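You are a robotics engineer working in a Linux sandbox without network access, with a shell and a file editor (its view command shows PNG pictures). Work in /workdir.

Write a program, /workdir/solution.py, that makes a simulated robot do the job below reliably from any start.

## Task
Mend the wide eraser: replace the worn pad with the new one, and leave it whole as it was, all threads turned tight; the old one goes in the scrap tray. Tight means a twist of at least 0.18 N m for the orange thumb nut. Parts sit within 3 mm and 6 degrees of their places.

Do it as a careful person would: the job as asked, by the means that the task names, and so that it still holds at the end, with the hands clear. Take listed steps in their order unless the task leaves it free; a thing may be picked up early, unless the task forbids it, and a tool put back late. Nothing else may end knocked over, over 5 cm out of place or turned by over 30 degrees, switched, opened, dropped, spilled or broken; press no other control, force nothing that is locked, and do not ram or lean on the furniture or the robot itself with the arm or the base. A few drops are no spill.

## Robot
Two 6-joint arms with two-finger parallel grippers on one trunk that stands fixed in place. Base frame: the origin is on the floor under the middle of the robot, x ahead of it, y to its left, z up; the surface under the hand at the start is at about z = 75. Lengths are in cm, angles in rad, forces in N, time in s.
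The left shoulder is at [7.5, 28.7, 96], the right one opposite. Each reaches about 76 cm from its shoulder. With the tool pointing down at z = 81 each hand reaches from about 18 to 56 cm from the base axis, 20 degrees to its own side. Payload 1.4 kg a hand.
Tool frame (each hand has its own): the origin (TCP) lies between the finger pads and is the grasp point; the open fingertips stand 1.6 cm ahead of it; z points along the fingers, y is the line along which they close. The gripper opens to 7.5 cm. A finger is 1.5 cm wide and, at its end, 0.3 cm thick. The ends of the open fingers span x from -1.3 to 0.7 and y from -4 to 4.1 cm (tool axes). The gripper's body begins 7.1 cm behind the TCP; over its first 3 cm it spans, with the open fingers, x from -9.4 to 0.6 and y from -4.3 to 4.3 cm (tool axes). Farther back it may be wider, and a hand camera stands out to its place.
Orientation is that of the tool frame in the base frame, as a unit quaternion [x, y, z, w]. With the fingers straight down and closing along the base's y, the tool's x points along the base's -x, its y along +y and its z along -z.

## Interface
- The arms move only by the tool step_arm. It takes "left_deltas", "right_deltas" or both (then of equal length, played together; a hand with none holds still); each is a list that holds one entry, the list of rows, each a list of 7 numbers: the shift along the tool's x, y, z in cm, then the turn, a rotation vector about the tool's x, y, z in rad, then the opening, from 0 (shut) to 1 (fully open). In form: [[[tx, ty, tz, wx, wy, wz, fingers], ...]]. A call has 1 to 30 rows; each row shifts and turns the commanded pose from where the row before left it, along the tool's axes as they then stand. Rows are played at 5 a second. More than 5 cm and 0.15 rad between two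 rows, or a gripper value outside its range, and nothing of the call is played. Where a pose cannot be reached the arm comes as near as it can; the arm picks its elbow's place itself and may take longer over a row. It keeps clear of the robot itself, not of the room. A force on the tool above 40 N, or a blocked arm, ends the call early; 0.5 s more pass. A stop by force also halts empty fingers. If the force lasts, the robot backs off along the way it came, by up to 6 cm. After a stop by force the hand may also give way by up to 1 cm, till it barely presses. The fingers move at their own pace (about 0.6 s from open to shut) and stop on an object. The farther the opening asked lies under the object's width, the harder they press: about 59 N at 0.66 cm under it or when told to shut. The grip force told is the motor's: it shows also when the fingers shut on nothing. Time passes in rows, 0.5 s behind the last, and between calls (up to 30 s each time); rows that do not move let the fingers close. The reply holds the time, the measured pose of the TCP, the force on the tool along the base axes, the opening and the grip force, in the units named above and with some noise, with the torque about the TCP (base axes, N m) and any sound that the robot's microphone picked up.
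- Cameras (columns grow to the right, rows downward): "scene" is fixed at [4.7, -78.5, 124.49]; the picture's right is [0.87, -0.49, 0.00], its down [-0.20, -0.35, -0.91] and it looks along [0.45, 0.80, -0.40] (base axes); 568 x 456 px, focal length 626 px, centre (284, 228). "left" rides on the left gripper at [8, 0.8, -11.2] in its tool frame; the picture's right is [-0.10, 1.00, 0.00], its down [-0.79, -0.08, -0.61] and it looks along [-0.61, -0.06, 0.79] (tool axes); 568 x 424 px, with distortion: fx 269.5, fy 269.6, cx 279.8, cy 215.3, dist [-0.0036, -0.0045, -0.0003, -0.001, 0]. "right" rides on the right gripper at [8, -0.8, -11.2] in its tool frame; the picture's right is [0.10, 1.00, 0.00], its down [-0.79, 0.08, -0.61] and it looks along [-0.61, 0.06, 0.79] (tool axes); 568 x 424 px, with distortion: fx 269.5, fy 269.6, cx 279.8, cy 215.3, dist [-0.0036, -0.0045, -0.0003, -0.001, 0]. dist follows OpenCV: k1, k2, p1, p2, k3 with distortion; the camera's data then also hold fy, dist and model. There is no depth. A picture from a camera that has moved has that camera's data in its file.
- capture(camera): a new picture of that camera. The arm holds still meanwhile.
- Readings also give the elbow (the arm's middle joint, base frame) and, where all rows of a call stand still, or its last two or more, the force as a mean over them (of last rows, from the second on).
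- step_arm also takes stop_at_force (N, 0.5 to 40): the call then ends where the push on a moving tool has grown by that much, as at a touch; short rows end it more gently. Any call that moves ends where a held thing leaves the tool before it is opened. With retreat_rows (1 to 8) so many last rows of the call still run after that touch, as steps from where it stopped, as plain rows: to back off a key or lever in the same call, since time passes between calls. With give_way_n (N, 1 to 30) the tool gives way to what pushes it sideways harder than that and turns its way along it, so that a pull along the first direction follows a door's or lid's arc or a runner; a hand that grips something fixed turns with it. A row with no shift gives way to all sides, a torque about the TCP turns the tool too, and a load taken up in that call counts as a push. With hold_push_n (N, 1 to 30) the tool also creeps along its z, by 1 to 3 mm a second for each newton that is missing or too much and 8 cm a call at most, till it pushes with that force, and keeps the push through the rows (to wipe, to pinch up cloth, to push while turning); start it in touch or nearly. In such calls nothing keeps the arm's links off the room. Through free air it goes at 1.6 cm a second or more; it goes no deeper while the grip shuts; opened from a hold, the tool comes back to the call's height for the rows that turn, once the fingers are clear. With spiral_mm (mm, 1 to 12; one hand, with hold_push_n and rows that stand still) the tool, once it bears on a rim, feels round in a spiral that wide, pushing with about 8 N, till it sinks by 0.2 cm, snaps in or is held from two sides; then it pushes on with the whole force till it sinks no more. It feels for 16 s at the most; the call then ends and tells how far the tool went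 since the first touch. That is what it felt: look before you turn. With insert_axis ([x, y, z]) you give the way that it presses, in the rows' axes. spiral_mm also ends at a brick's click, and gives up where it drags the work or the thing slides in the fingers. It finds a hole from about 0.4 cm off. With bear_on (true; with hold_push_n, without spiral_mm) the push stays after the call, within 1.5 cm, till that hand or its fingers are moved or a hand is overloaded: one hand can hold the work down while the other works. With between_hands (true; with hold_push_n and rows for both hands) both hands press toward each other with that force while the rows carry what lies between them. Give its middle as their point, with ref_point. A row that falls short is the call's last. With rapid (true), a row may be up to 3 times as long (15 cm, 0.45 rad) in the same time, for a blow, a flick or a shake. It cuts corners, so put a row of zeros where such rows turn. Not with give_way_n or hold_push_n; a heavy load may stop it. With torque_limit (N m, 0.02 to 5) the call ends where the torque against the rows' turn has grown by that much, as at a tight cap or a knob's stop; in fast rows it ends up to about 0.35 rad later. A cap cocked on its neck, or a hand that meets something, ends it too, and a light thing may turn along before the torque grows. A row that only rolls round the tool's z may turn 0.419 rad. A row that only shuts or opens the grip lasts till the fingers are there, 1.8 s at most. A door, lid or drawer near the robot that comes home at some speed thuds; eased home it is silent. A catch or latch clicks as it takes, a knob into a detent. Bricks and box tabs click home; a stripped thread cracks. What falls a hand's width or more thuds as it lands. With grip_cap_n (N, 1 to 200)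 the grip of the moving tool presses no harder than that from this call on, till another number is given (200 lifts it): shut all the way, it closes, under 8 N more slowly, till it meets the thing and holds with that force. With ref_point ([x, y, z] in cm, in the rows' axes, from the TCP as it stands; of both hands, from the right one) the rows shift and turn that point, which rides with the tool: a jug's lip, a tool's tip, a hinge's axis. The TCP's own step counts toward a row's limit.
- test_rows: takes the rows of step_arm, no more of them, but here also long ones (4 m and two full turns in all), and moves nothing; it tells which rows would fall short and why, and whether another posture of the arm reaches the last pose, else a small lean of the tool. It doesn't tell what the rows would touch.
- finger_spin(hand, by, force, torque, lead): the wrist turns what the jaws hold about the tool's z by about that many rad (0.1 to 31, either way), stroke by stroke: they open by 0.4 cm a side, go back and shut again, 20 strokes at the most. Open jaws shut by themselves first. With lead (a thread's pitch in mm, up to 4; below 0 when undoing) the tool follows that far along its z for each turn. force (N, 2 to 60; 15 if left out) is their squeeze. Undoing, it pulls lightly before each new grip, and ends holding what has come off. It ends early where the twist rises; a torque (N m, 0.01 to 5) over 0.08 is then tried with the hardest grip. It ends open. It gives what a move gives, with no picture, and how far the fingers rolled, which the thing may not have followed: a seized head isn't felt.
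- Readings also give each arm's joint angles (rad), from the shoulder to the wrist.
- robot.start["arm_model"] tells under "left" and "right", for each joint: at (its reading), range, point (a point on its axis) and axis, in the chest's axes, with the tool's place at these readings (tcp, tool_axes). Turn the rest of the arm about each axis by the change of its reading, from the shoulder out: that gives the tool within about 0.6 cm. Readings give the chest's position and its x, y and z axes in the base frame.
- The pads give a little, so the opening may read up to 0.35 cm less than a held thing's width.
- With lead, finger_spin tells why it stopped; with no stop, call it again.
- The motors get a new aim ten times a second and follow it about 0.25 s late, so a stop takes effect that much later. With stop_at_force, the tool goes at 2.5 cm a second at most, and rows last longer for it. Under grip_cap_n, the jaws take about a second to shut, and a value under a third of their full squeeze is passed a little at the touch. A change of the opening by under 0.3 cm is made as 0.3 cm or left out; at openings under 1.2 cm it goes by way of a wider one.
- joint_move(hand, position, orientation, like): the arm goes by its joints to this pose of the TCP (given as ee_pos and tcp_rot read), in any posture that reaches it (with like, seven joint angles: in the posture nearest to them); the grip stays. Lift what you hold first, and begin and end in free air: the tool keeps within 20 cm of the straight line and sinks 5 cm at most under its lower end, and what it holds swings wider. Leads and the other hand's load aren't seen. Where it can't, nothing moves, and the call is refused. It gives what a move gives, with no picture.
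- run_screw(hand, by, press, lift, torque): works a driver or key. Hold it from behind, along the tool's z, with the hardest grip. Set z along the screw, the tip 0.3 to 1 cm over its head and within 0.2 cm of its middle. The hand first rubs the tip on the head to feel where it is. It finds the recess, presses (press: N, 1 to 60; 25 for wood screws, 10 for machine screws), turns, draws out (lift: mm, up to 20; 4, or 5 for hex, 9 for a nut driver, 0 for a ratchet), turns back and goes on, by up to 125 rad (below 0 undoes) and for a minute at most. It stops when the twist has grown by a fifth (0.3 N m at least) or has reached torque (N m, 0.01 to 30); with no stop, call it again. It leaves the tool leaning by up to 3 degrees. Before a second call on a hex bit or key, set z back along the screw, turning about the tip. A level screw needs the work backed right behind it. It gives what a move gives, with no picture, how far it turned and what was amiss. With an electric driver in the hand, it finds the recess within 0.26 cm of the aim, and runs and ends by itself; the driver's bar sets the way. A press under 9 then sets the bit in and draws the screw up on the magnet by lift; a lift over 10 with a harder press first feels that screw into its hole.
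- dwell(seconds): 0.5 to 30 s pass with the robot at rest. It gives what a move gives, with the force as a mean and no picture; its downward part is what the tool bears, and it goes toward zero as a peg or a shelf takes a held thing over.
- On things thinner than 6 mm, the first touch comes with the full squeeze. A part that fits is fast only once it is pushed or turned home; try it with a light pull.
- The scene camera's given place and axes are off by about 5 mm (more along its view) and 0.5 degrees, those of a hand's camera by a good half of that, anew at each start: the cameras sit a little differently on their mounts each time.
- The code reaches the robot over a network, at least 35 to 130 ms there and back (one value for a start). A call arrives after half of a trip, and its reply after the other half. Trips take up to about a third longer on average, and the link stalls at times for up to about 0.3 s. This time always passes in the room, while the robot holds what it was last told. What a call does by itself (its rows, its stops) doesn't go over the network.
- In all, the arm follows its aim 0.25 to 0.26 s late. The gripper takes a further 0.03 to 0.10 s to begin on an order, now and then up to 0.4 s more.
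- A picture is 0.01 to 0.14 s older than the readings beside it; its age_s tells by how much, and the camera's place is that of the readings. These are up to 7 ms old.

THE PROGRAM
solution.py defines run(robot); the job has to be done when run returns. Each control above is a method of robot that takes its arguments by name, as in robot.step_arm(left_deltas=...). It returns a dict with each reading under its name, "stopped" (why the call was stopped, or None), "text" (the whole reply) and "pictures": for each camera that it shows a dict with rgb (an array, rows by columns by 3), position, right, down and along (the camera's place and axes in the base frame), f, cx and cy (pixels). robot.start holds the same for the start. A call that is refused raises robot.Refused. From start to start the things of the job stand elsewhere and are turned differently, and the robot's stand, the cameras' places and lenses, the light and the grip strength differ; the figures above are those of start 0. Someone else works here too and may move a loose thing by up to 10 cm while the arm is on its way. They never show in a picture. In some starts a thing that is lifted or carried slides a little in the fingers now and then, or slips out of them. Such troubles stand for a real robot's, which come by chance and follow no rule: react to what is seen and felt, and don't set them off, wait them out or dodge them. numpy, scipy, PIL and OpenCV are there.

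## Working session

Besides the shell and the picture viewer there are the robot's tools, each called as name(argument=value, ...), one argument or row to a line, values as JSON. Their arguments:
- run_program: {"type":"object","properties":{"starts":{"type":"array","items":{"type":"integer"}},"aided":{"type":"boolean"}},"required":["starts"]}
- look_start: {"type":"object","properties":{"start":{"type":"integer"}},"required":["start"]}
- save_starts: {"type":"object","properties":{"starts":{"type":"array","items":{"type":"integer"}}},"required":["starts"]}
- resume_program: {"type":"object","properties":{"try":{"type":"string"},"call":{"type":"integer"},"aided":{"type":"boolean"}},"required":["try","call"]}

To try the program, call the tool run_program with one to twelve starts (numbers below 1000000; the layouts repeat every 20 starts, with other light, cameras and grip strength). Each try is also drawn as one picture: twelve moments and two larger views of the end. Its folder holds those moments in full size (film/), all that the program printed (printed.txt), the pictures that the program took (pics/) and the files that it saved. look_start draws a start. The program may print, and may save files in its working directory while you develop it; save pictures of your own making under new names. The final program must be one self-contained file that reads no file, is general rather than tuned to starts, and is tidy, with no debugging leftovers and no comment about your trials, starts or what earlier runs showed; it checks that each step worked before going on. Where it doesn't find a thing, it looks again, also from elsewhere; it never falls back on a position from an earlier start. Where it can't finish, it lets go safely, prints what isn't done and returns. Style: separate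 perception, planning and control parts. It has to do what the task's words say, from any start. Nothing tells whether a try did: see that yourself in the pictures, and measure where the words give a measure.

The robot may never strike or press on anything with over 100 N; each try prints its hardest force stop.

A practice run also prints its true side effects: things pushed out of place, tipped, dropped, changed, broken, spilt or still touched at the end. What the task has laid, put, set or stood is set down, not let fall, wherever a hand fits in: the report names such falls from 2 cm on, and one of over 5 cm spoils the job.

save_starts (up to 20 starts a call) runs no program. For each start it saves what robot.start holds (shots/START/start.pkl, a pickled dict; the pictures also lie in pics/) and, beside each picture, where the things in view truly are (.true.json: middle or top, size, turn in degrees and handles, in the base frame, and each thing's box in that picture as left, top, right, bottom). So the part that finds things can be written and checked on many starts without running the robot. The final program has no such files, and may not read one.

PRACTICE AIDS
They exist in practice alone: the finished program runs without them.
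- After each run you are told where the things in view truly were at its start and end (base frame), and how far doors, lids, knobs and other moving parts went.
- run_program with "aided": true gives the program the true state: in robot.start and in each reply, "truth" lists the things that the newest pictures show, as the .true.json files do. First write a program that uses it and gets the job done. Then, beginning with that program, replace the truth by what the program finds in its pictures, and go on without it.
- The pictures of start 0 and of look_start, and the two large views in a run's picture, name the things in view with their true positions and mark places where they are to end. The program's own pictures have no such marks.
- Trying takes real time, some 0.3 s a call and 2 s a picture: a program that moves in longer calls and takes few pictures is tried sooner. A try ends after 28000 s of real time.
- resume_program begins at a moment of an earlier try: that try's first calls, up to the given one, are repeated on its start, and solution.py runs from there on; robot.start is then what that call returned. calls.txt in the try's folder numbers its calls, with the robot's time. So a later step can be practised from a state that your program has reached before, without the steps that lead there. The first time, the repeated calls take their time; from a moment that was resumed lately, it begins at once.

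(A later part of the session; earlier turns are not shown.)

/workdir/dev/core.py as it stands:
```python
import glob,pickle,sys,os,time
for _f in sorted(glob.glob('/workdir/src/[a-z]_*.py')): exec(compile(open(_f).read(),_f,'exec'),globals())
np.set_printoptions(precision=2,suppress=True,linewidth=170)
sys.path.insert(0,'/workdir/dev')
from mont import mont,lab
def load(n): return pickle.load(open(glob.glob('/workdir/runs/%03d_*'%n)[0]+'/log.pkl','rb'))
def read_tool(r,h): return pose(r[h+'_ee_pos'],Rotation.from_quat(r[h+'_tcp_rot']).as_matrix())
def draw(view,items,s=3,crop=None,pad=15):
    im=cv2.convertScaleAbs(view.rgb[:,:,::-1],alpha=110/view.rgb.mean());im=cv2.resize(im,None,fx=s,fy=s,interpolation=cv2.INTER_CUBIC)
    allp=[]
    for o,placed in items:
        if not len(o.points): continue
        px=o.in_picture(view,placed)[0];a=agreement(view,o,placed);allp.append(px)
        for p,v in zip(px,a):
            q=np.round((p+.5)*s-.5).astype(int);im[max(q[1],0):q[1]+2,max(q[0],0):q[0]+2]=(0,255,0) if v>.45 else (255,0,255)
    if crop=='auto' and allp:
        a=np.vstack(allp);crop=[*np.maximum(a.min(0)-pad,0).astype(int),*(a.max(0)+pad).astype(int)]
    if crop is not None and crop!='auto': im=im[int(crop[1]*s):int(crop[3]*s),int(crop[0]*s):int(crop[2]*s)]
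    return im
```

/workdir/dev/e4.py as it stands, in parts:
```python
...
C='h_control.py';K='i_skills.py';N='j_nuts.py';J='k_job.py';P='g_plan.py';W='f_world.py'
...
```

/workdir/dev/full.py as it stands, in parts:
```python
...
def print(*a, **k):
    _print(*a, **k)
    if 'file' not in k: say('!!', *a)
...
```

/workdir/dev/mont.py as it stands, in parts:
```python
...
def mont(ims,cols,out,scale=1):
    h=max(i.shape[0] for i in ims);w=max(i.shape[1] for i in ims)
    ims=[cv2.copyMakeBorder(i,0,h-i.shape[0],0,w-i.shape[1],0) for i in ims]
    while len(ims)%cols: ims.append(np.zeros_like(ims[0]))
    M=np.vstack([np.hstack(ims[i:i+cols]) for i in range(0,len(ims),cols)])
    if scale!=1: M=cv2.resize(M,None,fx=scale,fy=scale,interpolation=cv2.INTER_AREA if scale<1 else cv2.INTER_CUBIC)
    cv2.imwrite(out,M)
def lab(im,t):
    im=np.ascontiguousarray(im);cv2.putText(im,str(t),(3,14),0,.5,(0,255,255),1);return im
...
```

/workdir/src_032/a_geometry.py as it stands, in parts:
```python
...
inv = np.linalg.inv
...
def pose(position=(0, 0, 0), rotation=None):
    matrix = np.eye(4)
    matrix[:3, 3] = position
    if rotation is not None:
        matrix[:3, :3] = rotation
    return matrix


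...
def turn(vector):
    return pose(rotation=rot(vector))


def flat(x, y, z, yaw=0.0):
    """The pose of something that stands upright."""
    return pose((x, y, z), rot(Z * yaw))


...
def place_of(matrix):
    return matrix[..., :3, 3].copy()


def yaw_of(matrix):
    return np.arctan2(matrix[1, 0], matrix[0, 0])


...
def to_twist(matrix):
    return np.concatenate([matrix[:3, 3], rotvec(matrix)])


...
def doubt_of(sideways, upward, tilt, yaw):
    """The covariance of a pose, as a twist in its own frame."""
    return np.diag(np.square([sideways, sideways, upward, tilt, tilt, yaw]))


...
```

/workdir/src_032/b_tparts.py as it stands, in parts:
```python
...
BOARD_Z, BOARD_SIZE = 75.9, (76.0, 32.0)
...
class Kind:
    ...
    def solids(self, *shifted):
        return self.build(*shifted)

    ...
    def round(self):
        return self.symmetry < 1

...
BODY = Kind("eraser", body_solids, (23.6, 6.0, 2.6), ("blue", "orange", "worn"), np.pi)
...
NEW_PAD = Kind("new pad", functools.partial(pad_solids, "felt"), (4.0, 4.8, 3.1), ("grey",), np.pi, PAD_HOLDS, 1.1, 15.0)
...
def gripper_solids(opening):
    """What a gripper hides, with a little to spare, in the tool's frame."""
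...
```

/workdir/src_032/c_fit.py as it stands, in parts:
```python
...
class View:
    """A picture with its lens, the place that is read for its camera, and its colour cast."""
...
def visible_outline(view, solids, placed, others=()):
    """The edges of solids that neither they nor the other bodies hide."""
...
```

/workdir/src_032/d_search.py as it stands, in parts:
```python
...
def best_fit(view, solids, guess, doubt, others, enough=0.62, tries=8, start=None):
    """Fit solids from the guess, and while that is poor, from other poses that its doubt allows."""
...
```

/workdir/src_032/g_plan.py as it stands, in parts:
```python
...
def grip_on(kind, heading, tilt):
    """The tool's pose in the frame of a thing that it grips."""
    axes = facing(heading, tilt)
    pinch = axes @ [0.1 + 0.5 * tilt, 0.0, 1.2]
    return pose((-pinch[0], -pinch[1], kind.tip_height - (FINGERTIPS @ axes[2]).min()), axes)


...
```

View /workdir/v/b.png

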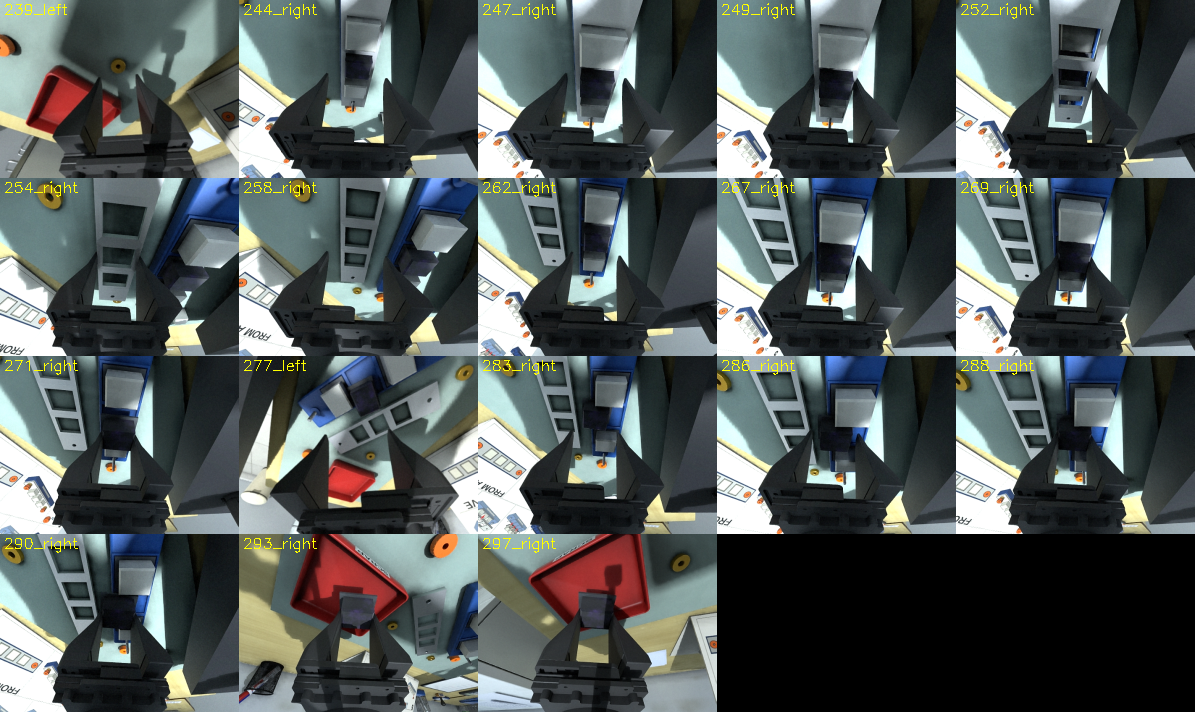

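View /workdir/v/a.png

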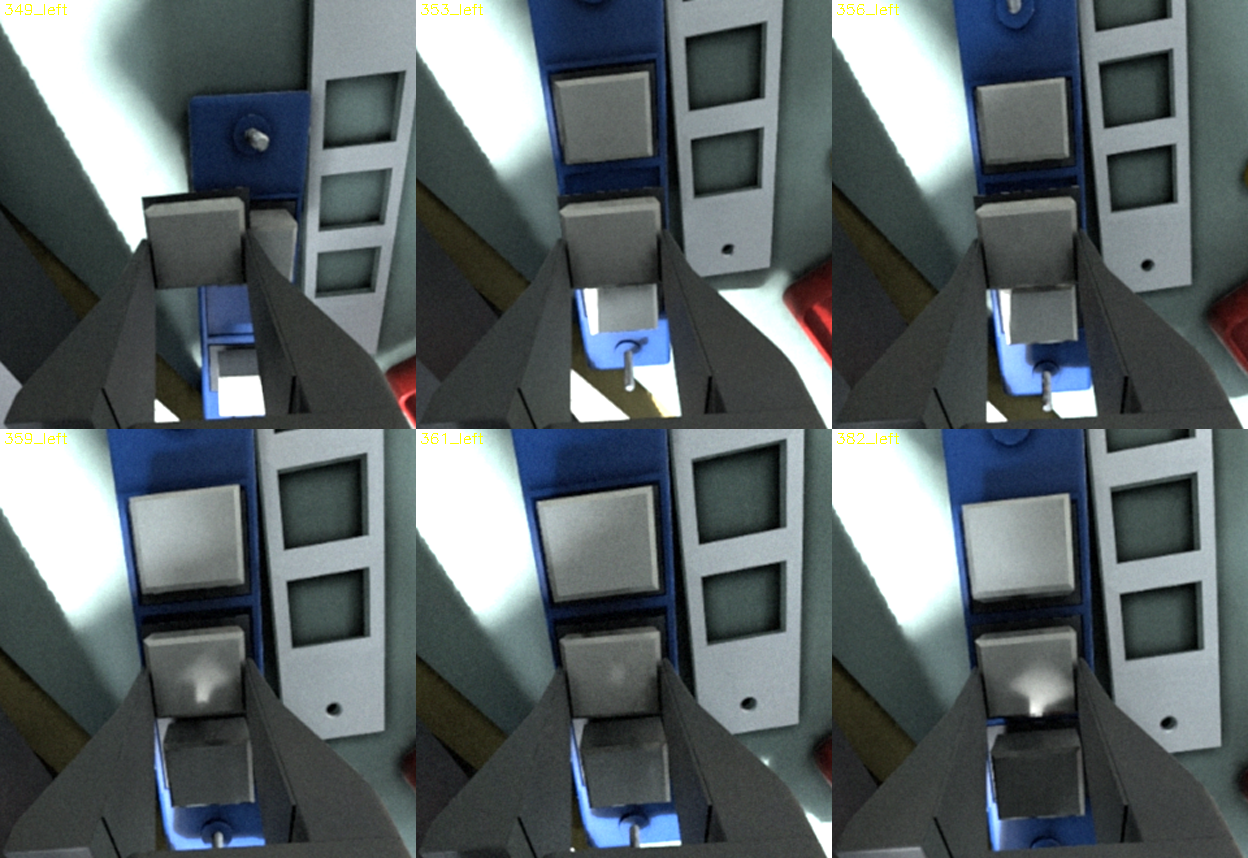

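```bash
cd /workdir; sed -n 95,243p src/c_fit.py; cat src/d_search.py; cd dev; ./py build.py tail.py full.py
```

```text
# Perception: fitting a shape's outline to a picture
# ======================================================================================


def edge_filters():
    """What tells an edge between two materials from a shadow's.

    Beside a vivid material it is the colour mix that is blind to the plainer one, and between
    the board and something grey it is the step in tint."""
    mixes, steps = np.zeros((len(MATERIALS), len(MATERIALS), 3)), np.zeros((len(MATERIALS), len(MATERIALS), 2))
    for (i, first), (j, second) in itertools.permutations(enumerate(MATERIALS), 2):
        ranks = [VIVID.index(m) if m in VIVID else len(VIVID) for m in (first, second)]
        if ranks[0] < ranks[1]:
            vivid, plain = unit(np.array(COLOURS[first])), unit(np.array(COLOURS[second]))
            mix = unit(vivid - (vivid @ plain) * plain)
            mixes[i, j], mixes[j, i] = -mix, mix
        elif first == "board" and second not in VIVID:
            step = tint_of(COLOURS[second]) - tint_of(COLOURS[first])
            steps[i, j], steps[j, i] = step / (step @ step), -step / (step @ step)
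    return mixes, steps


MIXES, TINT_STEPS = edge_filters()
TRUST = np.where(MIXES.any(axis=2), 1.0, np.where(TINT_STEPS.any(axis=2), 0.8, 0.4))


@dataclass
class Outline:
    """Points on the edges that should show, with the materials on their two sides."""
    points: np.ndarray
    tangents: np.ndarray
    sides: np.ndarray

    @property
    def trust(self):
        return TRUST[tuple(self.sides.T)]

    def in_picture(self, view, placed):
        pixels = view.project(apply(placed, self.points))
        ways = unit(view.project(apply(placed, self.points + 0.02 * self.tangents)) - pixels)
        return pixels, ways, ways[:, ::-1] * [1, -1]


def materials_of(bodies):
    return np.array([MATERIALS.index(solid.material) for solids, _ in bodies for solid in solids])


def visible_outline(view, solids, placed, others=()):
    """The edges of solids that neither they nor the other bodies hide."""
    edges = [solid.outline(place_of(inv(placed))) for solid in solids]
    points, tangents = joined(edges)
    owners = np.repeat(np.arange(len(solids)), [len(e[0]) for e in edges])
    pixels, _, normals = Outline(points, tangents, None).in_picture(view, placed)
    seen = apply(placed, points)
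    keep = view.holds(pixels, 4) & (seen[:, 2] > 2) & (np.abs(dot(unit(seen), tangents @ placed[:3, :3].T)) < 0.93)
    points, tangents, owners, pixels, normals, seen = (a[keep] for a in (points, tangents, owners, pixels, normals, seen))
    bodies = [(solids, placed), *others]
    materials = materials_of(bodies)
    depths = cast(bodies, view.rays(np.vstack([pixels - 1.5 * normals, pixels + 1.5 * normals])))
    first, depths = depths.argmin(axis=0).reshape(2, -1), depths.min(axis=0).reshape(2, -1)
    sides = np.where(np.isfinite(depths), materials[first], MATERIALS.index("board")).T
    own = (first == owners) & np.isfinite(depths)
    unhidden = depths > norm(seen, axis=1) * (1 - 3 / view.focal[0]) - 0.08
    shown = own.any(axis=0) & unhidden.any(axis=0) & (own | unhidden).all(axis=0)
    shown &= (sides != MATERIALS.index("unknown")).all(axis=1)
    shown &= ~np.isin(sides, [MATERIALS.index(name) for name in ("blue", "red")]).all(axis=1)
    return Outline(points[shown], tangents[shown], sides[shown])


def edge_candidates(view, outline, placed, reach):
    """For each outline point, where across it the picture has a fitting edge, and how clear."""
    pixels, ways, normals = outline.in_picture(view, placed)
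    offsets = np.arange(-np.ceil(reach) - 3, np.ceil(reach) + 3.1, 0.5)
    line = pixels[:, None] + offsets[:, None] * normals[:, None]
    profile = sum(view.colours(line + along * ways[:, None]) for along in (-1.3, 0, 1.3)) / 3
    slope = (profile[:, 6:-2] - profile[:, 2:-6]) / 2
    level = norm(profile[:, 5:-5], axis=2)
    mixes, steps = MIXES[tuple(outline.sides.T)], TINT_STEPS[tuple(outline.sides.T)]
    by_mix, by_tint = mixes.any(axis=1)[:, None], steps.any(axis=1)[:, None]
    response = np.where(by_mix, np.einsum("ntc,nc->nt", slope, mixes), norm(slope, axis=2))
    before, here, after = response[:, :-2], np.maximum(response[:, 1:-1], 0), response[:, 2:]
    peak = (here > before) & (here >= after) & view.holds(line[:, 5:-5], 1)
    nudge = np.where(peak, 0.25 * (before - after) / np.minimum(before - 2 * here + after, -1e-6), 0)
    contrast = (here / np.where(by_mix | by_tint, 1.5 + 0.012 * level, 2.5 + 0.02 * level)) ** 3
    tints = tint_of(profile + 2)
    tinted = np.clip(0.15 + 1.8 * np.einsum("ntc,nc->nt", tints[:, 10:] - tints[:, :-10], steps), 0, 1)
    clarity = peak * contrast / (1 + contrast) * np.where(by_tint, tinted, 1)
    rival = np.maximum((here * clarity).max(axis=1, keepdims=True), 1e-6)
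    return offsets[5:-5] + nudge, clarity * np.sqrt(np.minimum(1.3 * here / rival, 1)), normals


def pixel_slopes(view, points, placed, normals):
    """How far each point moves across its edge, in pixels, for a small twist of its body."""
    seen = apply(placed, points)
    across = normals * view.focal / seen[:, 2:]
    push = np.column_stack([across, -dot(across, seen[:, :2]) / seen[:, 2]]) @ placed[:3, :3]
    return np.hstack([push, np.cross(points, push)])


def agreement(view, outline, placed):
    """For each outline point, from 0 to 1, whether the picture has its edge."""
    offsets, clarity, _ = edge_candidates(view, outline, placed, 3)
    return (clarity * np.exp(-0.5 * (offsets / 1.2) ** 2)).max(axis=1)


@dataclass
class Fit:
    """A body's pose in the camera's frame, its covariance, and how well the picture bears it out."""
    placed: np.ndarray
    doubt: np.ndarray
    score: float = 0.0
    support: float = 0.0

    @property
    def merit(self):
        return (self.score - 0.25) * self.support ** 0.3


def fit_outline(view, outline_at, guess, doubt, reach, start=None):
    """Draw an outline onto the picture's edges.

    outline_at gives the outline for a pose, doubt the covariance of the guess as a twist in the
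    body's frame, and reach how many pixels the search starts with."""
    placed, prior = guess if start is None else start, inv(doubt)
    for stage, width in enumerate([*np.geomspace(max(reach / 2, 1.0), 0.9, 1 + int(np.log2(reach) * 1.4)), 0.8]):
        if stage % 2 == 0:
            outline = outline_at(placed)
        trust = outline.trust
        if trust.sum() < 8:
            return Fit(guess, doubt)
        offsets, clarity, normals = edge_candidates(view, outline, placed, max(2.5 * width, 3))
        slopes = pixel_slopes(view, outline.points, placed, normals)
        away, step = to_twist(inv(guess) @ placed), np.zeros(6)
        for _ in range(5):
            belief = clarity * np.exp(-0.5 * ((offsets - (slopes @ step)[:, None]) / width) ** 2)
            total = belief.sum(axis=1)
            aim = (belief * offsets).sum(axis=1) / np.maximum(total, 1e-9)
            weights = trust * np.minimum(total, 1) * total / (total + 0.15)
            weights /= width * (1 + weights.sum() / 80)
            information = prior + slopes.T @ (slopes * weights[:, None])
            step = np.linalg.solve(information, slopes.T @ (weights * aim) - prior @ away)
        placed = placed @ from_twist(step)
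    votes = agreement(view, outline, placed)
    return Fit(placed, inv(information), votes @ trust / trust.sum(), trust.sum())


def fit_body(view, solids, guess, doubt, reach, others=(), start=None):
    """Fit solids to the picture while other bodies, as (solids, pose) pairs, may hide them."""
    return fit_outline(view, lambda placed: visible_outline(view, solids, placed, others), guess, doubt, reach, start)


# ======================================================================================
# Perception: searching a picture for a thing
# ======================================================================================

CELL = 0.5
GRID_X, GRID_Y = np.arange(8.0, 72.0, CELL), np.arange(-62.0, 62.0, CELL)
GRID = np.stack([*np.meshgrid(GRID_X, GRID_Y), np.full((len(GRID_Y), len(GRID_X)), BOARD_Z)], axis=-1)


def seen_from_above(view, camera, height, others=()):
    """A map of the shades that show on a level over the board; -1 where it is hidden."""
    seen = apply(inv(camera), GRID.reshape(-1, 3) + Z * height)
    pixels = view.project(seen)
    shown = np.flatnonzero(view.holds(pixels, 1) & (seen[:, 2] > 2))
    if others:
        shown = shown[cast(others, unit(seen[shown])).min(axis=0) > norm(seen[shown], axis=1) + 0.2]
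    shades = np.full(len(seen), -1)
    shades[shown] = view.shades[tuple(np.round(pixels[shown, ::-1]).astype(int).T)]
    return shades.reshape(GRID.shape[:2])


def is_shade(shades, *names):
    return np.isin(shades, [list(SHADES).index(name) for name in names])


def beyond(size, yaw, rounded=False):
    """A small map of how far each cell lies outside a thing in its middle."""
    count = int(np.hypot(size[0] + 4, size[1] + 4) / 2 / CELL)
    cells = np.mgrid[-count:count + 1, -count:count + 1][::-1].transpose(1, 2, 0) * CELL @ rot(Z * yaw)[:2, :2]
    return norm(cells, axis=2) - size[0] / 2 if rounded else (np.abs(cells) - np.array(size[:2]) / 2).max(axis=2)


def footprint(kind, yaw):
    """Weights for the cells that a thing surely covers, and for those just round it."""
    outside = beyond(kind.size, yaw, kind.round)
    inner, ring = np.clip(0.5 - (outside + 0.3) / CELL, 0, 1), (outside > 0.3) & (outside < 1.6)
    return inner / inner.sum(), ring / ring.sum()


def summed(evidence, weights):
    return cv2.filter2D(np.float32(evidence), -1, np.float32(weights), borderType=cv2.BORDER_CONSTANT)


def peaks(scores, yaws, apart, count, least):
    """Upright poses at the highest of scores, which has one map for each yaw."""
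    places = []
    while len(places) < count and scores.max() > least:
        turned, row, column = np.unravel_index(scores.argmax(), scores.shape)
        places.append(flat(*GRID[row, column], yaws[turned]))
        scores[:, norm(GRID - GRID[row, column], axis=2) < apart] = least
    return places


def likely_places(view, camera, kind, others=(), count=3):
    """Upright poses on the board at which the picture's colours suggest a thing, the best first."""
    levels = np.array([seen_from_above(view, camera, share * kind.size[2], others) for share in (0.2, 0.85)])
    bare = is_shade(levels, "board").any(axis=0)
    own = is_shade(levels, *kind.shades).any(axis=0) & ~bare
    inside = 1.0 * own - 0.7 * bare
    if kind is BODY:
        inside += 0.5 * is_shade(levels, "grey").all(axis=0)
    yaws = [0.0] if kind.round else np.linspace(0, np.pi, 6 if kind.size[0] < 10 else 24, endpoint=False)
    shapes = [footprint(kind, yaw) for yaw in yaws]
    scores = [summed(inside, inner) + summed(1.0 * bare - own, ring) - 2 * (summed(own, inner) < 0.05) for inner, ring in shapes]
    return peaks(np.array(scores), yaws, 0.6 * kind.size[1], count, 0.45)


def board_place(evidence):
    """The board's pose from a map that is positive where it showed and negative where the desk did."""
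    yaws = np.radians(np.arange(-150, -29, 2))
    scores = [summed(evidence, np.clip(0.5 - beyond(BOARD_SIZE, yaw) / CELL, 0, 1)) for yaw in yaws]
    return peaks(np.array(scores), yaws, 1.0, 1, -np.inf)[0]


def best_fit(view, solids, guess, doubt, others, enough=0.62, tries=8, start=None):
    """Fit solids from the guess, and while that is poor, from other poses that its doubt allows."""
    middle = guess if start is None else start
    corners = np.vstack([solid.corners for solid in solids])[::5]
    slopes = np.vstack([pixel_slopes(view, corners, middle, np.tile(way, (len(corners), 1))) for way in np.eye(2)])
    scatter = np.sqrt(np.median(((slopes @ doubt) * slopes).sum(axis=1)))
    reach = float(np.clip(3 * scatter, 4, 16 if start is None else 4))
    best = fit_body(view, solids, guess, doubt, reach, others, middle)
    jolts = np.random.default_rng(0).multivariate_normal(np.zeros(6), doubt * min(1.5, (9 / scatter) ** 2), tries)
    for jolt in jolts:
        if best.score > enough or not best.support:
            break
        fit = fit_body(view, solids, guess, doubt, max(reach / 2, 4), others, middle @ from_twist(jolt))
        if fit.merit > best.merit:
            best = fit
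    return best


class Terrain:
    """A map of how high things stand, each widened by spare.

    Beside the board it rises, most steeply behind it, to keep the hands off what stands there."""

    STEP, CORNER = 0.25, np.array([-4.0, -72.0])
    CELLS = CORNER + STEP * np.mgrid[:576, :352][::-1].transpose(1, 2, 0)

    def __init__(self, bodies, board, spare):
        self.heights = np.full(self.CELLS.shape[:2], BOARD_Z, np.float32)
        for solids, placed in bodies:
            for solid in solids:
                layer = np.zeros_like(self.heights)
                self.paint(layer, apply(placed, solid.corners), np.max)
                for hollow in solid.hollows:
                    self.paint(layer, apply(placed, hollow.corners), np.min)
                np.maximum(self.heights, layer, out=self.heights)
        reach = 2 * round(spare / self.STEP) + 1
        self.heights = cv2.dilate(self.heights, cv2.getStructuringElement(cv2.MORPH_ELLIPSE, (reach, reach)))
        if board is not None:
            along, across = np.moveaxis((self.CELLS - board[:2, 3]) @ board[:2, :2], -1, 0)
            behind = across * np.sign(board[0, 1]) - BOARD_SIZE[1] / 2
            aside = np.maximum(np.abs(along) - BOARD_SIZE[0] / 2, np.abs(across) - BOARD_SIZE[1] / 2)
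            rise = np.maximum(np.minimum(1.7 * (behind - 2), 28), np.minimum(0.6 * (aside - 2), 10))
            self.heights = np.maximum(self.heights, BOARD_Z + rise)

    def paint(self, layer, corners, pick):
        cells = np.round((corners[:, :2] - self.CORNER) / self.STEP).astype(np.int32)
        cv2.fillConvexPoly(layer, cv2.convexHull(cells), float(pick(corners[:, 2])))

    def under(self, points):
        cells = np.clip(np.round((points[..., :2] - self.CORNER) / self.STEP), 0, np.array(self.heights.shape[::-1]) - 1).astype(int)
        return self.heights[cells[..., 1], cells[..., 0]]

    def headroom(self, poses, points):
        """For each pose, how far the lowest of points that ride on it is over what stands below."""
        moved = apply(poses, points)
        return (moved[..., 2] - self.under(moved)).min(axis=-1)

    def resting(self, place, sole):
        """The pose at which a thing comes to rest that is let down at a place on the board; None on the bare board."""
        floor = self.under(apply(place, sole)) - BOARD_Z
        if floor.max() < 0.2:
            return None
        plane = np.column_stack([np.ones(len(sole)), sole[:, :2]])
        height, ahead, aside = linprog([1, 0, 0], -plane, -floor, bounds=[(0, None), (-0.8, 0.8), (-0.8, 0.8)]).x
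        return place @ pose(Z * height, rot(np.arctan([aside, -ahead, 0.0])))


def sole_of(kind):
    """Points all over a thing's underside, without its holes."""
    xs, ys = (np.linspace(0.15 - size / 2, size / 2 - 0.15, int(size / 0.4)) for size in kind.size[:2])
    points = np.array(list(itertools.product(xs, ys, [0.0])))
    return points[np.isfinite(cast([(kind.solids(), shift(z=500))], unit(points + 500 * Z)).min(axis=0))]


def likely_perches(view, camera, kind, terrain, last, count=30):
    """Poses near last in which a fallen part may lie on or against other things, judged by the picture's colours."""
    sole, steps = sole_of(kind), 0.7 * (np.arange(-14, 15) if kind.round else np.arange(-6, 7))
    yaws = yaw_of(last) + np.array([0.0] if kind.round else [-1.0, 0.0, 1.0]) * min(2.5 / kind.size[0], 0.4)
    poses = [terrain.resting(flat(last[0, 3] + x, last[1, 3] + y, BOARD_Z, yaw), sole) for x, y, yaw in itertools.product(steps, steps, yaws)]
    rated = []
    for placed in (placed for placed in poses if placed is not None):
        pixels = view.project(apply(inv(camera) @ placed, np.vstack([sole + Z * share * kind.size[2] for share in (0.1, 0.9)])))
        pixels = pixels[view.holds(pixels)]
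        if len(pixels) > len(sole):
            rated.append((is_shade(view.shades[tuple(pixels.astype(int).T[::-1])], *kind.shades).mean(), placed))
    return [placed for share, placed in sorted(rated, key=lambda entry: -entry[0])[:count] if share > 0.3]
2408 lines
```

run_program(
  starts=[147],
  aided=true,
)

```text
start 147: the program ran to its end; ended at 1040 s after 657 calls; force stops 0; side effects: none; picture: runs/033_start147/film.png
truly, at the start (base frame, cm): wide eraser body middle [26.0, 14.4, 78.8], turned -109.0 degrees; outer felt pad middle [27.5, 18.8, 79.6], turned -109.0 degrees; new pad middle [21.4, 37.1, 77.4], turned 1.0 degrees; outer felt pad middle [24.5, 10.0, 79.6], turned -109.0 degrees; pad frame middle [26.0, 14.4, 78.9], turned -109.0 degrees; thick brass washer middle [29.2, 23.9, 79.7], turned -109.0 degrees; thick brass washer middle [22.8, 4.9, 79.7], turned -109.0 degrees; orange thumb nut middle [29.2, 23.9, 80.8], turned -109.0 degrees; orange thumb nut middle [22.8, 4.9, 80.8], turned -109.0 degrees; worn pad middle [26.0, 14.4, 79.6], turned -109.0 degrees; scrap tray top [40.6, -9.5, 76.3], turned -77.0 degrees; scrap tray middle [40.6, -9.5, 77.4], turned -77.0 degrees; mending board middle [31.4, 16.1, 75.4], turned -77.0 degrees; eraser leaflet middle [60.2, 31.1, 88.3], turned -87.0 degrees
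truly, at the end (base frame, cm): wide eraser body middle [25.4, 14.9, 78.8], turned -108.0 degrees; outer felt pad middle [26.8, 19.4, 79.6], turned -109.0 degrees; new pad middle [25.4, 14.9, 79.6], turned 72.0 degrees; outer felt pad middle [23.9, 10.5, 79.6], turned -108.0 degrees; pad frame middle [25.4, 15.0, 78.9], turned -108.0 degrees; thick brass washer middle [28.5, 24.4, 79.7], turned -108.0 degrees; thick brass washer middle [22.2, 5.4, 79.7], turned -109.0 degrees; orange thumb nut middle [28.5, 24.4, 80.8], turned -8.0 degrees; orange thumb nut middle [22.2, 5.4, 80.8], turned -49.0 degrees; worn pad middle [42.1, -9.3, 77.8], turned -137.0 degrees; scrap tray top [40.6, -9.5, 76.3], turned -77.0 degrees; mending board middle [31.4, 16.1, 75.4], turned -77.0 degrees; eraser leaflet middle [60.2, 31.1, 88.3], turned -87.0 degrees; scrap tray middle [40.6, -9.5, 77.4], turned -77.0 degrees; small whiteboard middle [37.9, 73.1, 75.4], turned -74.0 degrees
While trying to take off the first washer: the washer slipped out of the fingers.
While trying to take off the frame: the frame slipped out of the fingers.
While trying to seat the new pad: the new pad is not where it was.
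While trying to seat the new pad: the new pad is not where it was.
The eraser is mended.
```

```bash
cd /workdir; grep -n "^==\|!!" runs/033_start147/log.txt | cut -c1-120; awk '/seat the new pad$/,/check the outer/' runs/033_start147/log.txt | cut -c1-170 | head -50
```

```text
1:== #0 t0 find the eraser, the new pad and the tray
15:== #11 t19 take off the first nut
57:== #97 t176 take off the second nut
94:== #169 t316 take off the second washer
112:== #188 t342 take off the first washer
121:!! While trying to take off the first washer: the washer slipped out of the fingers.
142:== #223 t393 take off the frame
150:!! While trying to take off the frame: the frame slipped out of the fingers.
173:== #257 t456 put the worn pad in the scrap tray
192:== #277 t489 seat the new pad
201:!! While trying to seat the new pad: the new pad is not where it was.
211:!! While trying to seat the new pad: the new pad is not where it was.
238:== #321 t551 check the outer pads
243:== #324 t556 put on the frame
266:== #345 t590 put on the first washer
297:== #382 t631 put on the second washer
320:== #404 t664 put on the second nut
347:== #428 t700 tighten the second nut
408:== #519 t839 put on the first nut
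430:== #540 t868 tighten the first nut
502:== #653 t1033 check the mended eraser
510:== #656 t1035 take the left hand away
511:== #657 t1040 take the right hand away
512:!! The eraser is mended.
== #277 t489 seat the new pad
 pick new pad left tilt 0.17 hd 1.25 goal [25.14 14.6  78.1 ]
  #282 t496 look left True E 25.08 14.63 71.4 true ([25.3, 14.5], -108.0) 0.62/218 cpu 0.1
   follow new pad True 0.53/104 0.34/106 0.53/104 | board est [21.36 37.16] rel [20.17 10.71  0.  ] yaw -70.2 tilt 0.0 true [21.4, 37.1] yaw 1.0 tilt 0 z 0.0 rel [20.29 1
  #284 t500 look left True E 25.11 14.61 71.4 true ([25.3, 14.5], -108.0) 0.63/144 cpu 0.1
   follow new pad True 0.43/99 0.45/99 0.31/87 | board est [21.3  37.17] rel [20.16 10.81  0.  ] yaw -70.3 tilt 0.0 true [21.4, 37.1] yaw 1.0 tilt 0 z 0.0 rel [20.29 10.6
  #286 t502 look left True E 25.12 14.59 71.4 true ([25.3, 14.5], -108.0) 0.64/145 cpu 0.1
   follow new pad False 0.39/100 0.39/100 0.28/89 | board est [21.3  37.17] rel [20.18 10.83  0.  ] yaw -70.3 tilt 0.0 true [21.4, 37.1] yaw 1.0 tilt 0 z 0.0 rel [20.29 1
   LOSE new pad board est [21.3  37.17] rel [20.18 10.83  0.  ] yaw -70.3 tilt 0.0 true [21.4, 37.1] yaw 1.0 tilt 0 z 0.0 rel [20.29 10.69]
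!! While trying to seat the new pad: the new pad is not where it was.
 find new pad
  #289 t506 look left True E 25.09 14.58 71.4 true ([25.3, 14.5], -108.0) 0.58/189 cpu 0.2
   follow new pad True 0.15/129 0.16/134 0.00/0 | board est [21.35 37.12] rel [20.17 10.74  0.  ] yaw -70.8 tilt 0.0 true [21.4, 37.1] yaw 1.0 tilt 0 z 0.0 rel [20.29 10.
 pick new pad left tilt 0.17 hd 1.25 goal [25.09 14.58 78.1 ]
  #293 t510 look left True E 25.08 14.59 71.4 true ([25.3, 14.5], -108.0) 0.63/212 cpu 0.1
   follow new pad True 0.51/104 0.31/102 0.51/102 | board est [21.31 37.2 ] rel [20.22 10.8   0.  ] yaw -70.0 tilt 0.0 true [21.4, 37.1] yaw 1.0 tilt 0 z 0.0 rel [20.29 1
  #296 t515 look left True E 25.10 14.58 71.3 true ([25.3, 14.5], -108.0) 0.65/145 cpu 0.1
   follow new pad False 0.41/100 0.41/100 0.27/94 | board est [21.31 37.2 ] rel [20.22 10.83  0.  ] yaw -70.0 tilt 0.0 true [21.4, 37.1] yaw 1.0 tilt 0 z 0.0 rel [20.29 1
   LOSE new pad board est [21.31 37.2 ] rel [20.22 10.83  0.  ] yaw -70.0 tilt 0.0 true [21.4, 37.1] yaw 1.0 tilt 0 z 0.0 rel [20.29 10.69]
!! While trying to seat the new pad: the new pad is not where it was.
 find new pad
  #299 t519 look left True E 25.09 14.57 71.4 true ([25.3, 14.5], -108.0) 0.60/193 cpu 0.2
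   follow new pad True 0.14/131 0.15/133 0.00/0 | board est [21.34 37.1 ] rel [20.15 10.75  0.  ] yaw -70.2 tilt 0.0 true [21.4, 37.1] yaw 1.0 tilt 0 z 0.0 rel [20.29 10.
 pick new pad left tilt 0.17 hd 1.25 goal [25.09 14.57 78.1 ]
  #303 t524 look left True E 25.07 14.58 71.3 true ([25.3, 14.5], -108.0) 0.60/214 cpu 0.2
   follow new pad True 0.48/104 0.25/102 0.48/104 | board est [21.35 37.15] rel [20.19 10.75  0.  ] yaw -70.3 tilt 0.0 true [21.4, 37.1] yaw 1.0 tilt 0 z 0.0 rel [20.29 1
  #306 t529 look left True E 25.09 14.57 71.3 true ([25.3, 14.5], -108.0) 0.65/145 cpu 0.1
   follow new pad True 0.50/100 0.50/100 0.29/89 | board est [21.26 37.19] rel [20.2  10.87  0.  ] yaw -69.3 tilt 0.0 true [21.4, 37.1] yaw 1.0 tilt 0 z 0.0 rel [20.29 10
  #308 t531 look left True E 25.10 14.56 71.4 true ([25.3, 14.5], -108.0) 0.65/156 cpu 0.3
     held left est [21.18 37.21] rel [20.23 10.93  0.27] yaw -70.4 tilt 0.4 true [21.4, 37.0] yaw 1.0 tilt 0 z 0.0 rel [20.19 10.66]
   #309 crept miss [-0.11 -0.02 -0.3 ] F [0.1, -0.5, -0.2]
  #310 t534 look left True E 25.11 14.58 71.4 true ([25.3, 14.5], -108.0) 0.62/185 cpu 0.3
     held left est [21.06 37.2 ] rel [20.14 11.07  1.82] yaw -70.4 tilt 0.5 true [21.3, 37.0] yaw 1.0 tilt 0 z 1.5 rel [20.16 10.76]
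 picked o 3.77 left est [21.06 37.2 ] rel [20.14 11.07  1.82] yaw -70.4 tilt 0.5 true [21.3, 37.0] yaw 1.0 tilt 0 z 1.5 rel [20.16 10.76]
  #312 t540 look left True E 25.16 14.56 71.7 true ([25.3, 14.5], -108.0) 0.67/342 cpu 0.3
     held left est [25.11 14.81] rel [0.22 0.13 7.16] yaw -0.2 tilt 0.2 true [25.2, 14.7] yaw 72.0 tilt 0 z 7.1 rel [0.16 0.16]
  #314 t542 look left True E 25.13 14.55 71.7 true ([25.3, 14.5], -108.0) 0.64/322 cpu 0.3
     held left est [25.16 14.53] rel [-0.01 -0.04  6.48] yaw -0.3 tilt 0.1 true [25.3, 14.5] yaw 72.0 tilt 0 z 6.4 rel [0. 0.]
  #316 t545 look left True E 25.15 14.55 71.7 true ([25.3, 14.5], -108.0) 0.55/219 0.55/219 cpu 0.8
     held left est [25.12 14.57] rel [0.01 0.03 3.13] yaw -0.0 tilt 0.1 true [25.2, 14.5] yaw 72.0 tilt 0 z 3.1 rel [-0.03  0.1 ]
   #317 crept miss [ 0.02 -0.04  0.49] F [-0.9, 0.5, 3.0]
  #318 t548 look left True E 25.13 14.51 71.3 true ([25.3, 14.5], -108.0) 0.59/219 cpu 0.4
     held left est [25.16 14.47] rel [-0.03 -0.04  2.26] yaw 0.1 tilt 0.1 true [25.3, 14.5] yaw 72.0 tilt 0 z 2.2 rel [ 0. -0.]
 inserted
  #321 t551 look left True E 25.15 14.53 71.5 true ([25.3, 14.5], -108.0) 0.65/618 cpu 0.1
   offset new pad 0.73/107 [-0.05  0.01  0.34  0.04 -0.01  0.02] true [25.3, 14.5] yaw 72.0 tilt 0 z 2.2 rel [ 0. -0.]
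== #321 t551 check the outer pads
```

```bash
cd /workdir/dev; cat u4.py | head -50; sed -n 1,94p ../src/c_fit.py
```

```text
from lg2 import *
n,s,a,b=map(int,sys.argv[1:5]);L,S=loadlog(n,s)
for i in range(a,b+1):
    r=L[i][2]
    if L[i][0]=='step_arm':
        k=[k for k in L[i][1] if k.endswith('deltas')][0];h=k.split('_')[0];rows=np.array(L[i][1][k][0])
        print(i,h[0],len(rows),r[h+'_ee_pos'],np.round(np.delete(r[h+'_joint angles'],2),2),'o',r[h+'_opening'],'F',r[h+'_wrist_force'],'sum',rows[:,:3].sum(0).round(2))


# ======================================================================================
# Perception: pictures and their colours
# ======================================================================================


def tint_of(colours):
    """Red and blue against green, as logarithms: shadows hardly change it."""
    logs = np.log(np.asarray(colours, np.float32))
    return logs[..., ::2] - logs[..., 1:2]


SHADES = {"board": (0.0, 0.0), "grey": (0.125, 0.03), "worn": (0.24, 0.30), "wood": (0.33, -0.55),
          "blue": (-0.22, 0.38), "orange": (1.05, -1.05), "brass": (0.42, -1.0), "red": (1.45, 0.05)}


class View:
    """A picture with its lens, the place that is read for its camera, and its colour cast."""

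    def __init__(self, picture, board_tint=None):
        self.rgb = picture["rgb"].astype(np.float32)
        self.focal = np.array([picture["f"], picture.get("fy", picture["f"])], float)
        self.centre = np.array([picture["cx"], picture["cy"]], float) - 0.5
        self.lens = np.array(picture.get("dist", np.zeros(5)), float)
        self.size = np.array(self.rgb.shape[1::-1])
        axes = np.column_stack([picture["right"], picture["down"], picture["along"]])
        self.camera = pose(picture["position"], Rotation.from_matrix(axes).as_matrix())
        self.blurred = cv2.GaussianBlur(self.rgb, (0, 0), 1.3) + 1
        self.board_tint = self.find_board_tint(board_tint)
        red, blue = np.exp(self.board_tint - tint_of(COLOURS["board"]))
        self.smooth = cv2.GaussianBlur(self.rgb, (0, 0), 0.7) / np.float32([red, 1, blue])

    def find_board_tint(self, earlier):
        """The board is the greenest of the large pale areas in front of the robot."""
        pixels = np.mgrid[2:self.size[0]:5, 2:self.size[1]:5].reshape(2, -1).T
        colours, ground = self.blurred[pixels[:, 1], pixels[:, 0]], self.on_level(self.camera, pixels, BOARD_Z)
        tints = tint_of(colours)
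        tints = tints[(colours[:, 1] > 25) & (colours[:, 1] < 235) & (norm(tints - [-0.08, 0], axis=1) < 0.3)
                      & (np.abs(ground[:, 0] - 38) < 22) & (np.abs(ground[:, 1]) < 45)]
        if earlier is not None:
            start, anchor = earlier, 40.0
        elif len(tints):
            start, anchor = tints[np.argsort(tints @ [1, 0.5])[len(tints) // 8]], 1e-6
        else:
            return tint_of(COLOURS["board"])
        tint = start
        for _ in range(6):
            weights = np.exp(-0.5 * ((tints - tint) ** 2).sum(axis=1) / 0.035 ** 2)
            tint = (weights @ tints + anchor * start) / (weights.sum() + anchor)
        return tint

    def shades(self):
        """For each pixel the number of the nearest of SHADES, or -1 where it is too dark to tell."""
        tints = tint_of(self.blurred) - np.float32(self.board_tint)
        nearest = np.argmin([((tints - np.float32(shade)) ** 2).sum(axis=2) for shade in SHADES.values()], axis=0)
        return np.where(self.blurred.max(axis=2) > 12, nearest, -1).astype(np.int8)

    def distortion(self, plane):
        k1, k2, p1, p2, k3 = self.lens
        x, y = np.clip(plane, -1.5, 1.5).T
        r2 = x * x + y * y
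        radial = r2 * (k1 + r2 * (k2 + r2 * k3))
        return np.column_stack([x * radial + 2 * p1 * x * y + p2 * (r2 + 2 * x * x),
                                y * radial + 2 * p2 * x * y + p1 * (r2 + 2 * y * y)])

    def project(self, points):
        """Pixels of points given in the camera's frame."""
        points = np.atleast_2d(points)
        plane = points[:, :2] / np.maximum(points[:, 2:], 0.1)
        return (plane + self.distortion(plane)) * self.focal + self.centre

    def rays(self, pixels):
        """Unit rays, in the camera's frame, through pixels."""
        seen = (np.atleast_2d(pixels) - self.centre) / self.focal
        plane = seen - self.distortion(seen - self.distortion(seen))
        return unit(np.column_stack([plane, np.ones(len(plane))]))

    def on_level(self, camera, pixels, height):
        """Where the rays through pixels meet a level, in the base frame."""
        ways = self.rays(pixels) @ camera[:3, :3].T
        return place_of(camera) + ways * (height - camera[2, 3]) / np.minimum(ways[:, 2:], -1e-3)

    def holds(self, pixels, margin=0):
        return np.all((pixels > margin) & (pixels < self.size - 1 - margin), axis=-1)

    def colours(self, pixels):
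        """Colours, freed of their cast, at a table of pixels."""
        pixels = pixels.astype(np.float32)
        return cv2.remap(self.smooth, pixels[..., 0], pixels[..., 1], cv2.INTER_LINEAR, borderMode=cv2.BORDER_REPLICATE)


# ======================================================================================
```

```bash
cd /workdir/dev; cat lg2.py; grep -n "def doubt_of" -A4 ../src/*.py | cut -c1-160; cat > pv.py <<'E'
from core import *
import json
def pic(run,n):
    f=glob.glob('/workdir/runs/%s/pics/%03d_*.png'%(run,n))[0];d=json.load(open(f[:-4]+'.json'));d['rgb']=cv2.imread(f)[:,:,::-1].copy();return d
E
cat > u9.py <<'E'
from pv import *
run='032_start147';tint=View(pic(run,239)).board_tint;ims=[]
S=BODY.solids()+NEW_PAD.solids(-4.7,2.2)+NEW_PAD.solids(4.7,2.2);E=flat(26.2,7.3,BOARD_Z,np.radians(-118))
for n in (353,356,359,361,363,367,369,372,375,377,379,382,387,389,391,397,401,403,405,410):
    v=View(pic(run,n),tint);C=v.camera;G=[(gripper_solids(3.8),inv(pose((8,.8,-11.2),Rotation.from_matrix(np.array([[-.1,1,0],[-.79,-.08,-.61],[-.61,-.06,.79]]).T).as_matrix())))]
    if n==353: P=G[0][1]@inv(grip_on(NEW_PAD,0,.17));P=best_fit(v,NEW_PAD.solids(),P,doubt_of(.3,.3,.1,.03),G,.9,20).placed
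    f=best_fit(v,S,inv(C)@E,doubt_of(.8,.5,.04,.05) if n==353 else doubt_of(.3,.3,.02,.02),G+[(NEW_PAD.solids(),P)],.9,12);E=C@f.placed
    g=best_fit(v,NEW_PAD.solids(),P,doubt_of(.2,.3,.05,.03),G,.9,8);rel=inv(f.placed)@g.placed;rel=rel@turn(Z*-np.pi*round(yaw_of(rel)/np.pi))
    print(n,'%.2f %.2f'%(f.score,g.score),to_twist(rel),'cam z %.2f'%C[2,3],'E',place_of(E),'padcam',place_of(g.placed))
    if n in(356,359,361,363): ims.append(lab(draw(v,[(visible_outline(v,S,f.placed,G+[(NEW_PAD.solids(),P)]),f.placed),(visible_outline(v,NEW_PAD.solids(),g.placed,G),g.placed)],2,(200,20,360,340)),str(n)))
mont(ims,4,'/workdir/v/a.png')
E
./py u9.py
```

```text
from lg import *
def loadlog(n,s):
    L=[];S={}
    for name in sorted(glob.glob('/workdir/runs/%03d_start%d/log*.pkl'%(n,s))):
        f=open(name,'rb')
        while True:
            try: e=pickle.load(f)
            except Exception: break
            if isinstance(e[1],int): S.setdefault((e[0],e[1]),[]).append(e[2])
            else: L.append(e)
    return L,S
def picture(L,i,cam=None):
    P=L[i][2]['pictures'];cam=cam or list(P)[0];return cam,{**P[cam],'rgb':cv2.imdecode(P[cam]['rgb'],1)}
class Fake:
    def __init__(s,L): s.start={**L[0][2],'pictures':{c:picture(L,0,c)[1] for c in L[0][2]['pictures']}}
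def restore(w,sn):
    w.estimate.state,w.estimate.doubt,w.estimate.last_seen=sn['x'].copy(),sn['P'].copy(),dict(sn['last'])
    for t,a in zip(w.things,sn['things']): t.put(*a)
    w.board,w.eraser_known,w.tints,w.mounts,w.link.reply=sn['board'],sn['known'],dict(sn['tints']),dict(sn['mounts']),sn['reply']
    return w
def sheet(L,idx,cols,scale=1,crop=None,out='/workdir/v/a.png'):
    ims=[]
    for i in idx:
        if i>=len(L) or L[i][0]!='capture': continue
        cam,P=picture(L,i);im=P['rgb'][:,:,::-1];im=cv2.convertScaleAbs(im,alpha=100/im.mean())
        if crop: im=im[crop[1]:crop[3],crop[0]:crop[2]]
        ims.append(lab(cv2.resize(im,None,fx=scale,fy=scale,interpolation=cv2.INTER_CUBIC if scale>=1 else cv2.INTER_AREA),'%d %s'%(i,cam)))
    mont(ims,cols,out)
def truths(L,i,name): return [t for t in L[i][2].get('truth',()) if t['name']==name and 'centre' in t]
../src/a_geometry.py:103:def doubt_of(sideways, upward, tilt, yaw):
../src/a_geometry.py-104-    """The covariance of a pose, as a twist in its own frame."""
../src/a_geometry.py-105-    return np.diag(np.square([sideways, sideways, upward, tilt, tilt, yaw]))
../src/a_geometry.py-106-
../src/a_geometry.py-107-
353 0.72 0.41 [-0.37  0.06  5.88  0.03  0.27  0.02] cam z 98.02 E [25.36  8.4  77.02] padcam [ 0.2  -2.45 15.91]
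356 0.72 0.45 [-0.5   0.04  6.    0.06  0.27  0.03] cam z 99.04 E [25.31  8.26 77.06] padcam [ 0.26 -2.68 15.99]
359 0.64 0.43 [ 0.22  0.01  3.33 -0.01  0.5  -0.01] cam z 95.85 E [25.55  8.21 77.01] padcam [ 0.21 -1.88 15.76]
361 0.54 0.33 [-0.44  0.09  2.67 -0.01  0.38 -0.  ] cam z 95.12 E [25.58  8.11 76.8 ] padcam [ 0.19 -2.6  15.99]
363 0.55 0.42 [-0.4   0.02  3.15 -0.01  0.42 -0.  ] cam z 95.34 E [25.57  8.3  77.01] padcam [ 0.11 -2.44 15.53]
367 0.55 0.38 [0.17 0.36 3.46 0.05 0.36 0.01] cam z 95.28 E [25.41  8.28 77.02] padcam [ 0.44 -2.29 15.29]
369 0.60 0.42 [0.45 0.33 3.65 0.03 0.4  0.  ] cam z 95.02 E [25.46  8.18 76.8 ] padcam [ 0.43 -1.8  15.28]
372 0.59 0.41 [0.48 0.35 3.67 0.02 0.39 0.  ] cam z 95.50 E [25.4   8.29 76.87] padcam [ 0.45 -1.89 15.65]
375 0.59 0.43 [ 0.58  0.04  3.35 -0.02  0.4   0.  ] cam z 95.32 E [25.38  8.27 76.88] padcam [ 0.19 -1.89 15.81]
377 0.60 0.39 [ 0.23  0.08  2.8  -0.03  0.35  0.  ] cam z 95.00 E [25.45  8.17 76.78] padcam [ 0.13 -2.43 15.94]
379 0.59 0.43 [ 0.6   0.03  3.29 -0.03  0.4   0.  ] cam z 95.16 E [25.37  8.27 76.89] padcam [ 0.15 -1.85 15.68]
382 0.57 0.40 [-0.97  0.11  2.7  -0.01  0.52  0.  ] cam z 95.90 E [25.52  8.21 77.08] padcam [ 0.18 -2.82 15.96]
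387 0.53 0.41 [-1.18  0.06  3.22 -0.01  0.44 -0.  ] cam z 95.87 E [25.53  8.21 77.01] padcam [ 0.1  -2.85 15.46]
389 0.57 0.37 [-1.17  0.07  3.1  -0.01  0.45 -0.  ] cam z 95.83 E [25.59  8.22 76.96] padcam [ 0.12 -2.84 15.57]
391 0.56 0.41 [-1.18  0.08  3.11 -0.01  0.45 -0.  ] cam z 95.94 E [25.6   8.24 77.04] padcam [ 0.12 -2.84 15.59]
397 0.51 0.37 [-0.15  0.29  3.55 -0.01  0.59 -0.02] cam z 95.91 E [25.62  8.23 76.98] padcam [ 0.34 -1.8  15.43]
401 0.53 0.37 [-0.14  0.17  3.21 -0.02  0.58 -0.02] cam z 95.94 E [25.55  8.17 77.01] padcam [ 0.26 -1.86 15.76]
403 0.53 0.35 [-0.18  0.02  3.05 -0.04  0.61 -0.02] cam z 95.86 E [25.64  8.18 76.92] padcam [ 0.12 -1.92 15.92]
405 0.54 0.38 [-0.11  0.08  2.97 -0.02  0.6  -0.01] cam z 96.00 E [25.62  8.18 77.01] padcam [ 0.19 -1.92 16.06]
410 0.60 0.45 [-0.86  0.09  2.78 -0.01  0.4  -0.01] cam z 95.92 E [25.57  8.2  77.  ] padcam [ 0.21 -2.78 15.99]
```

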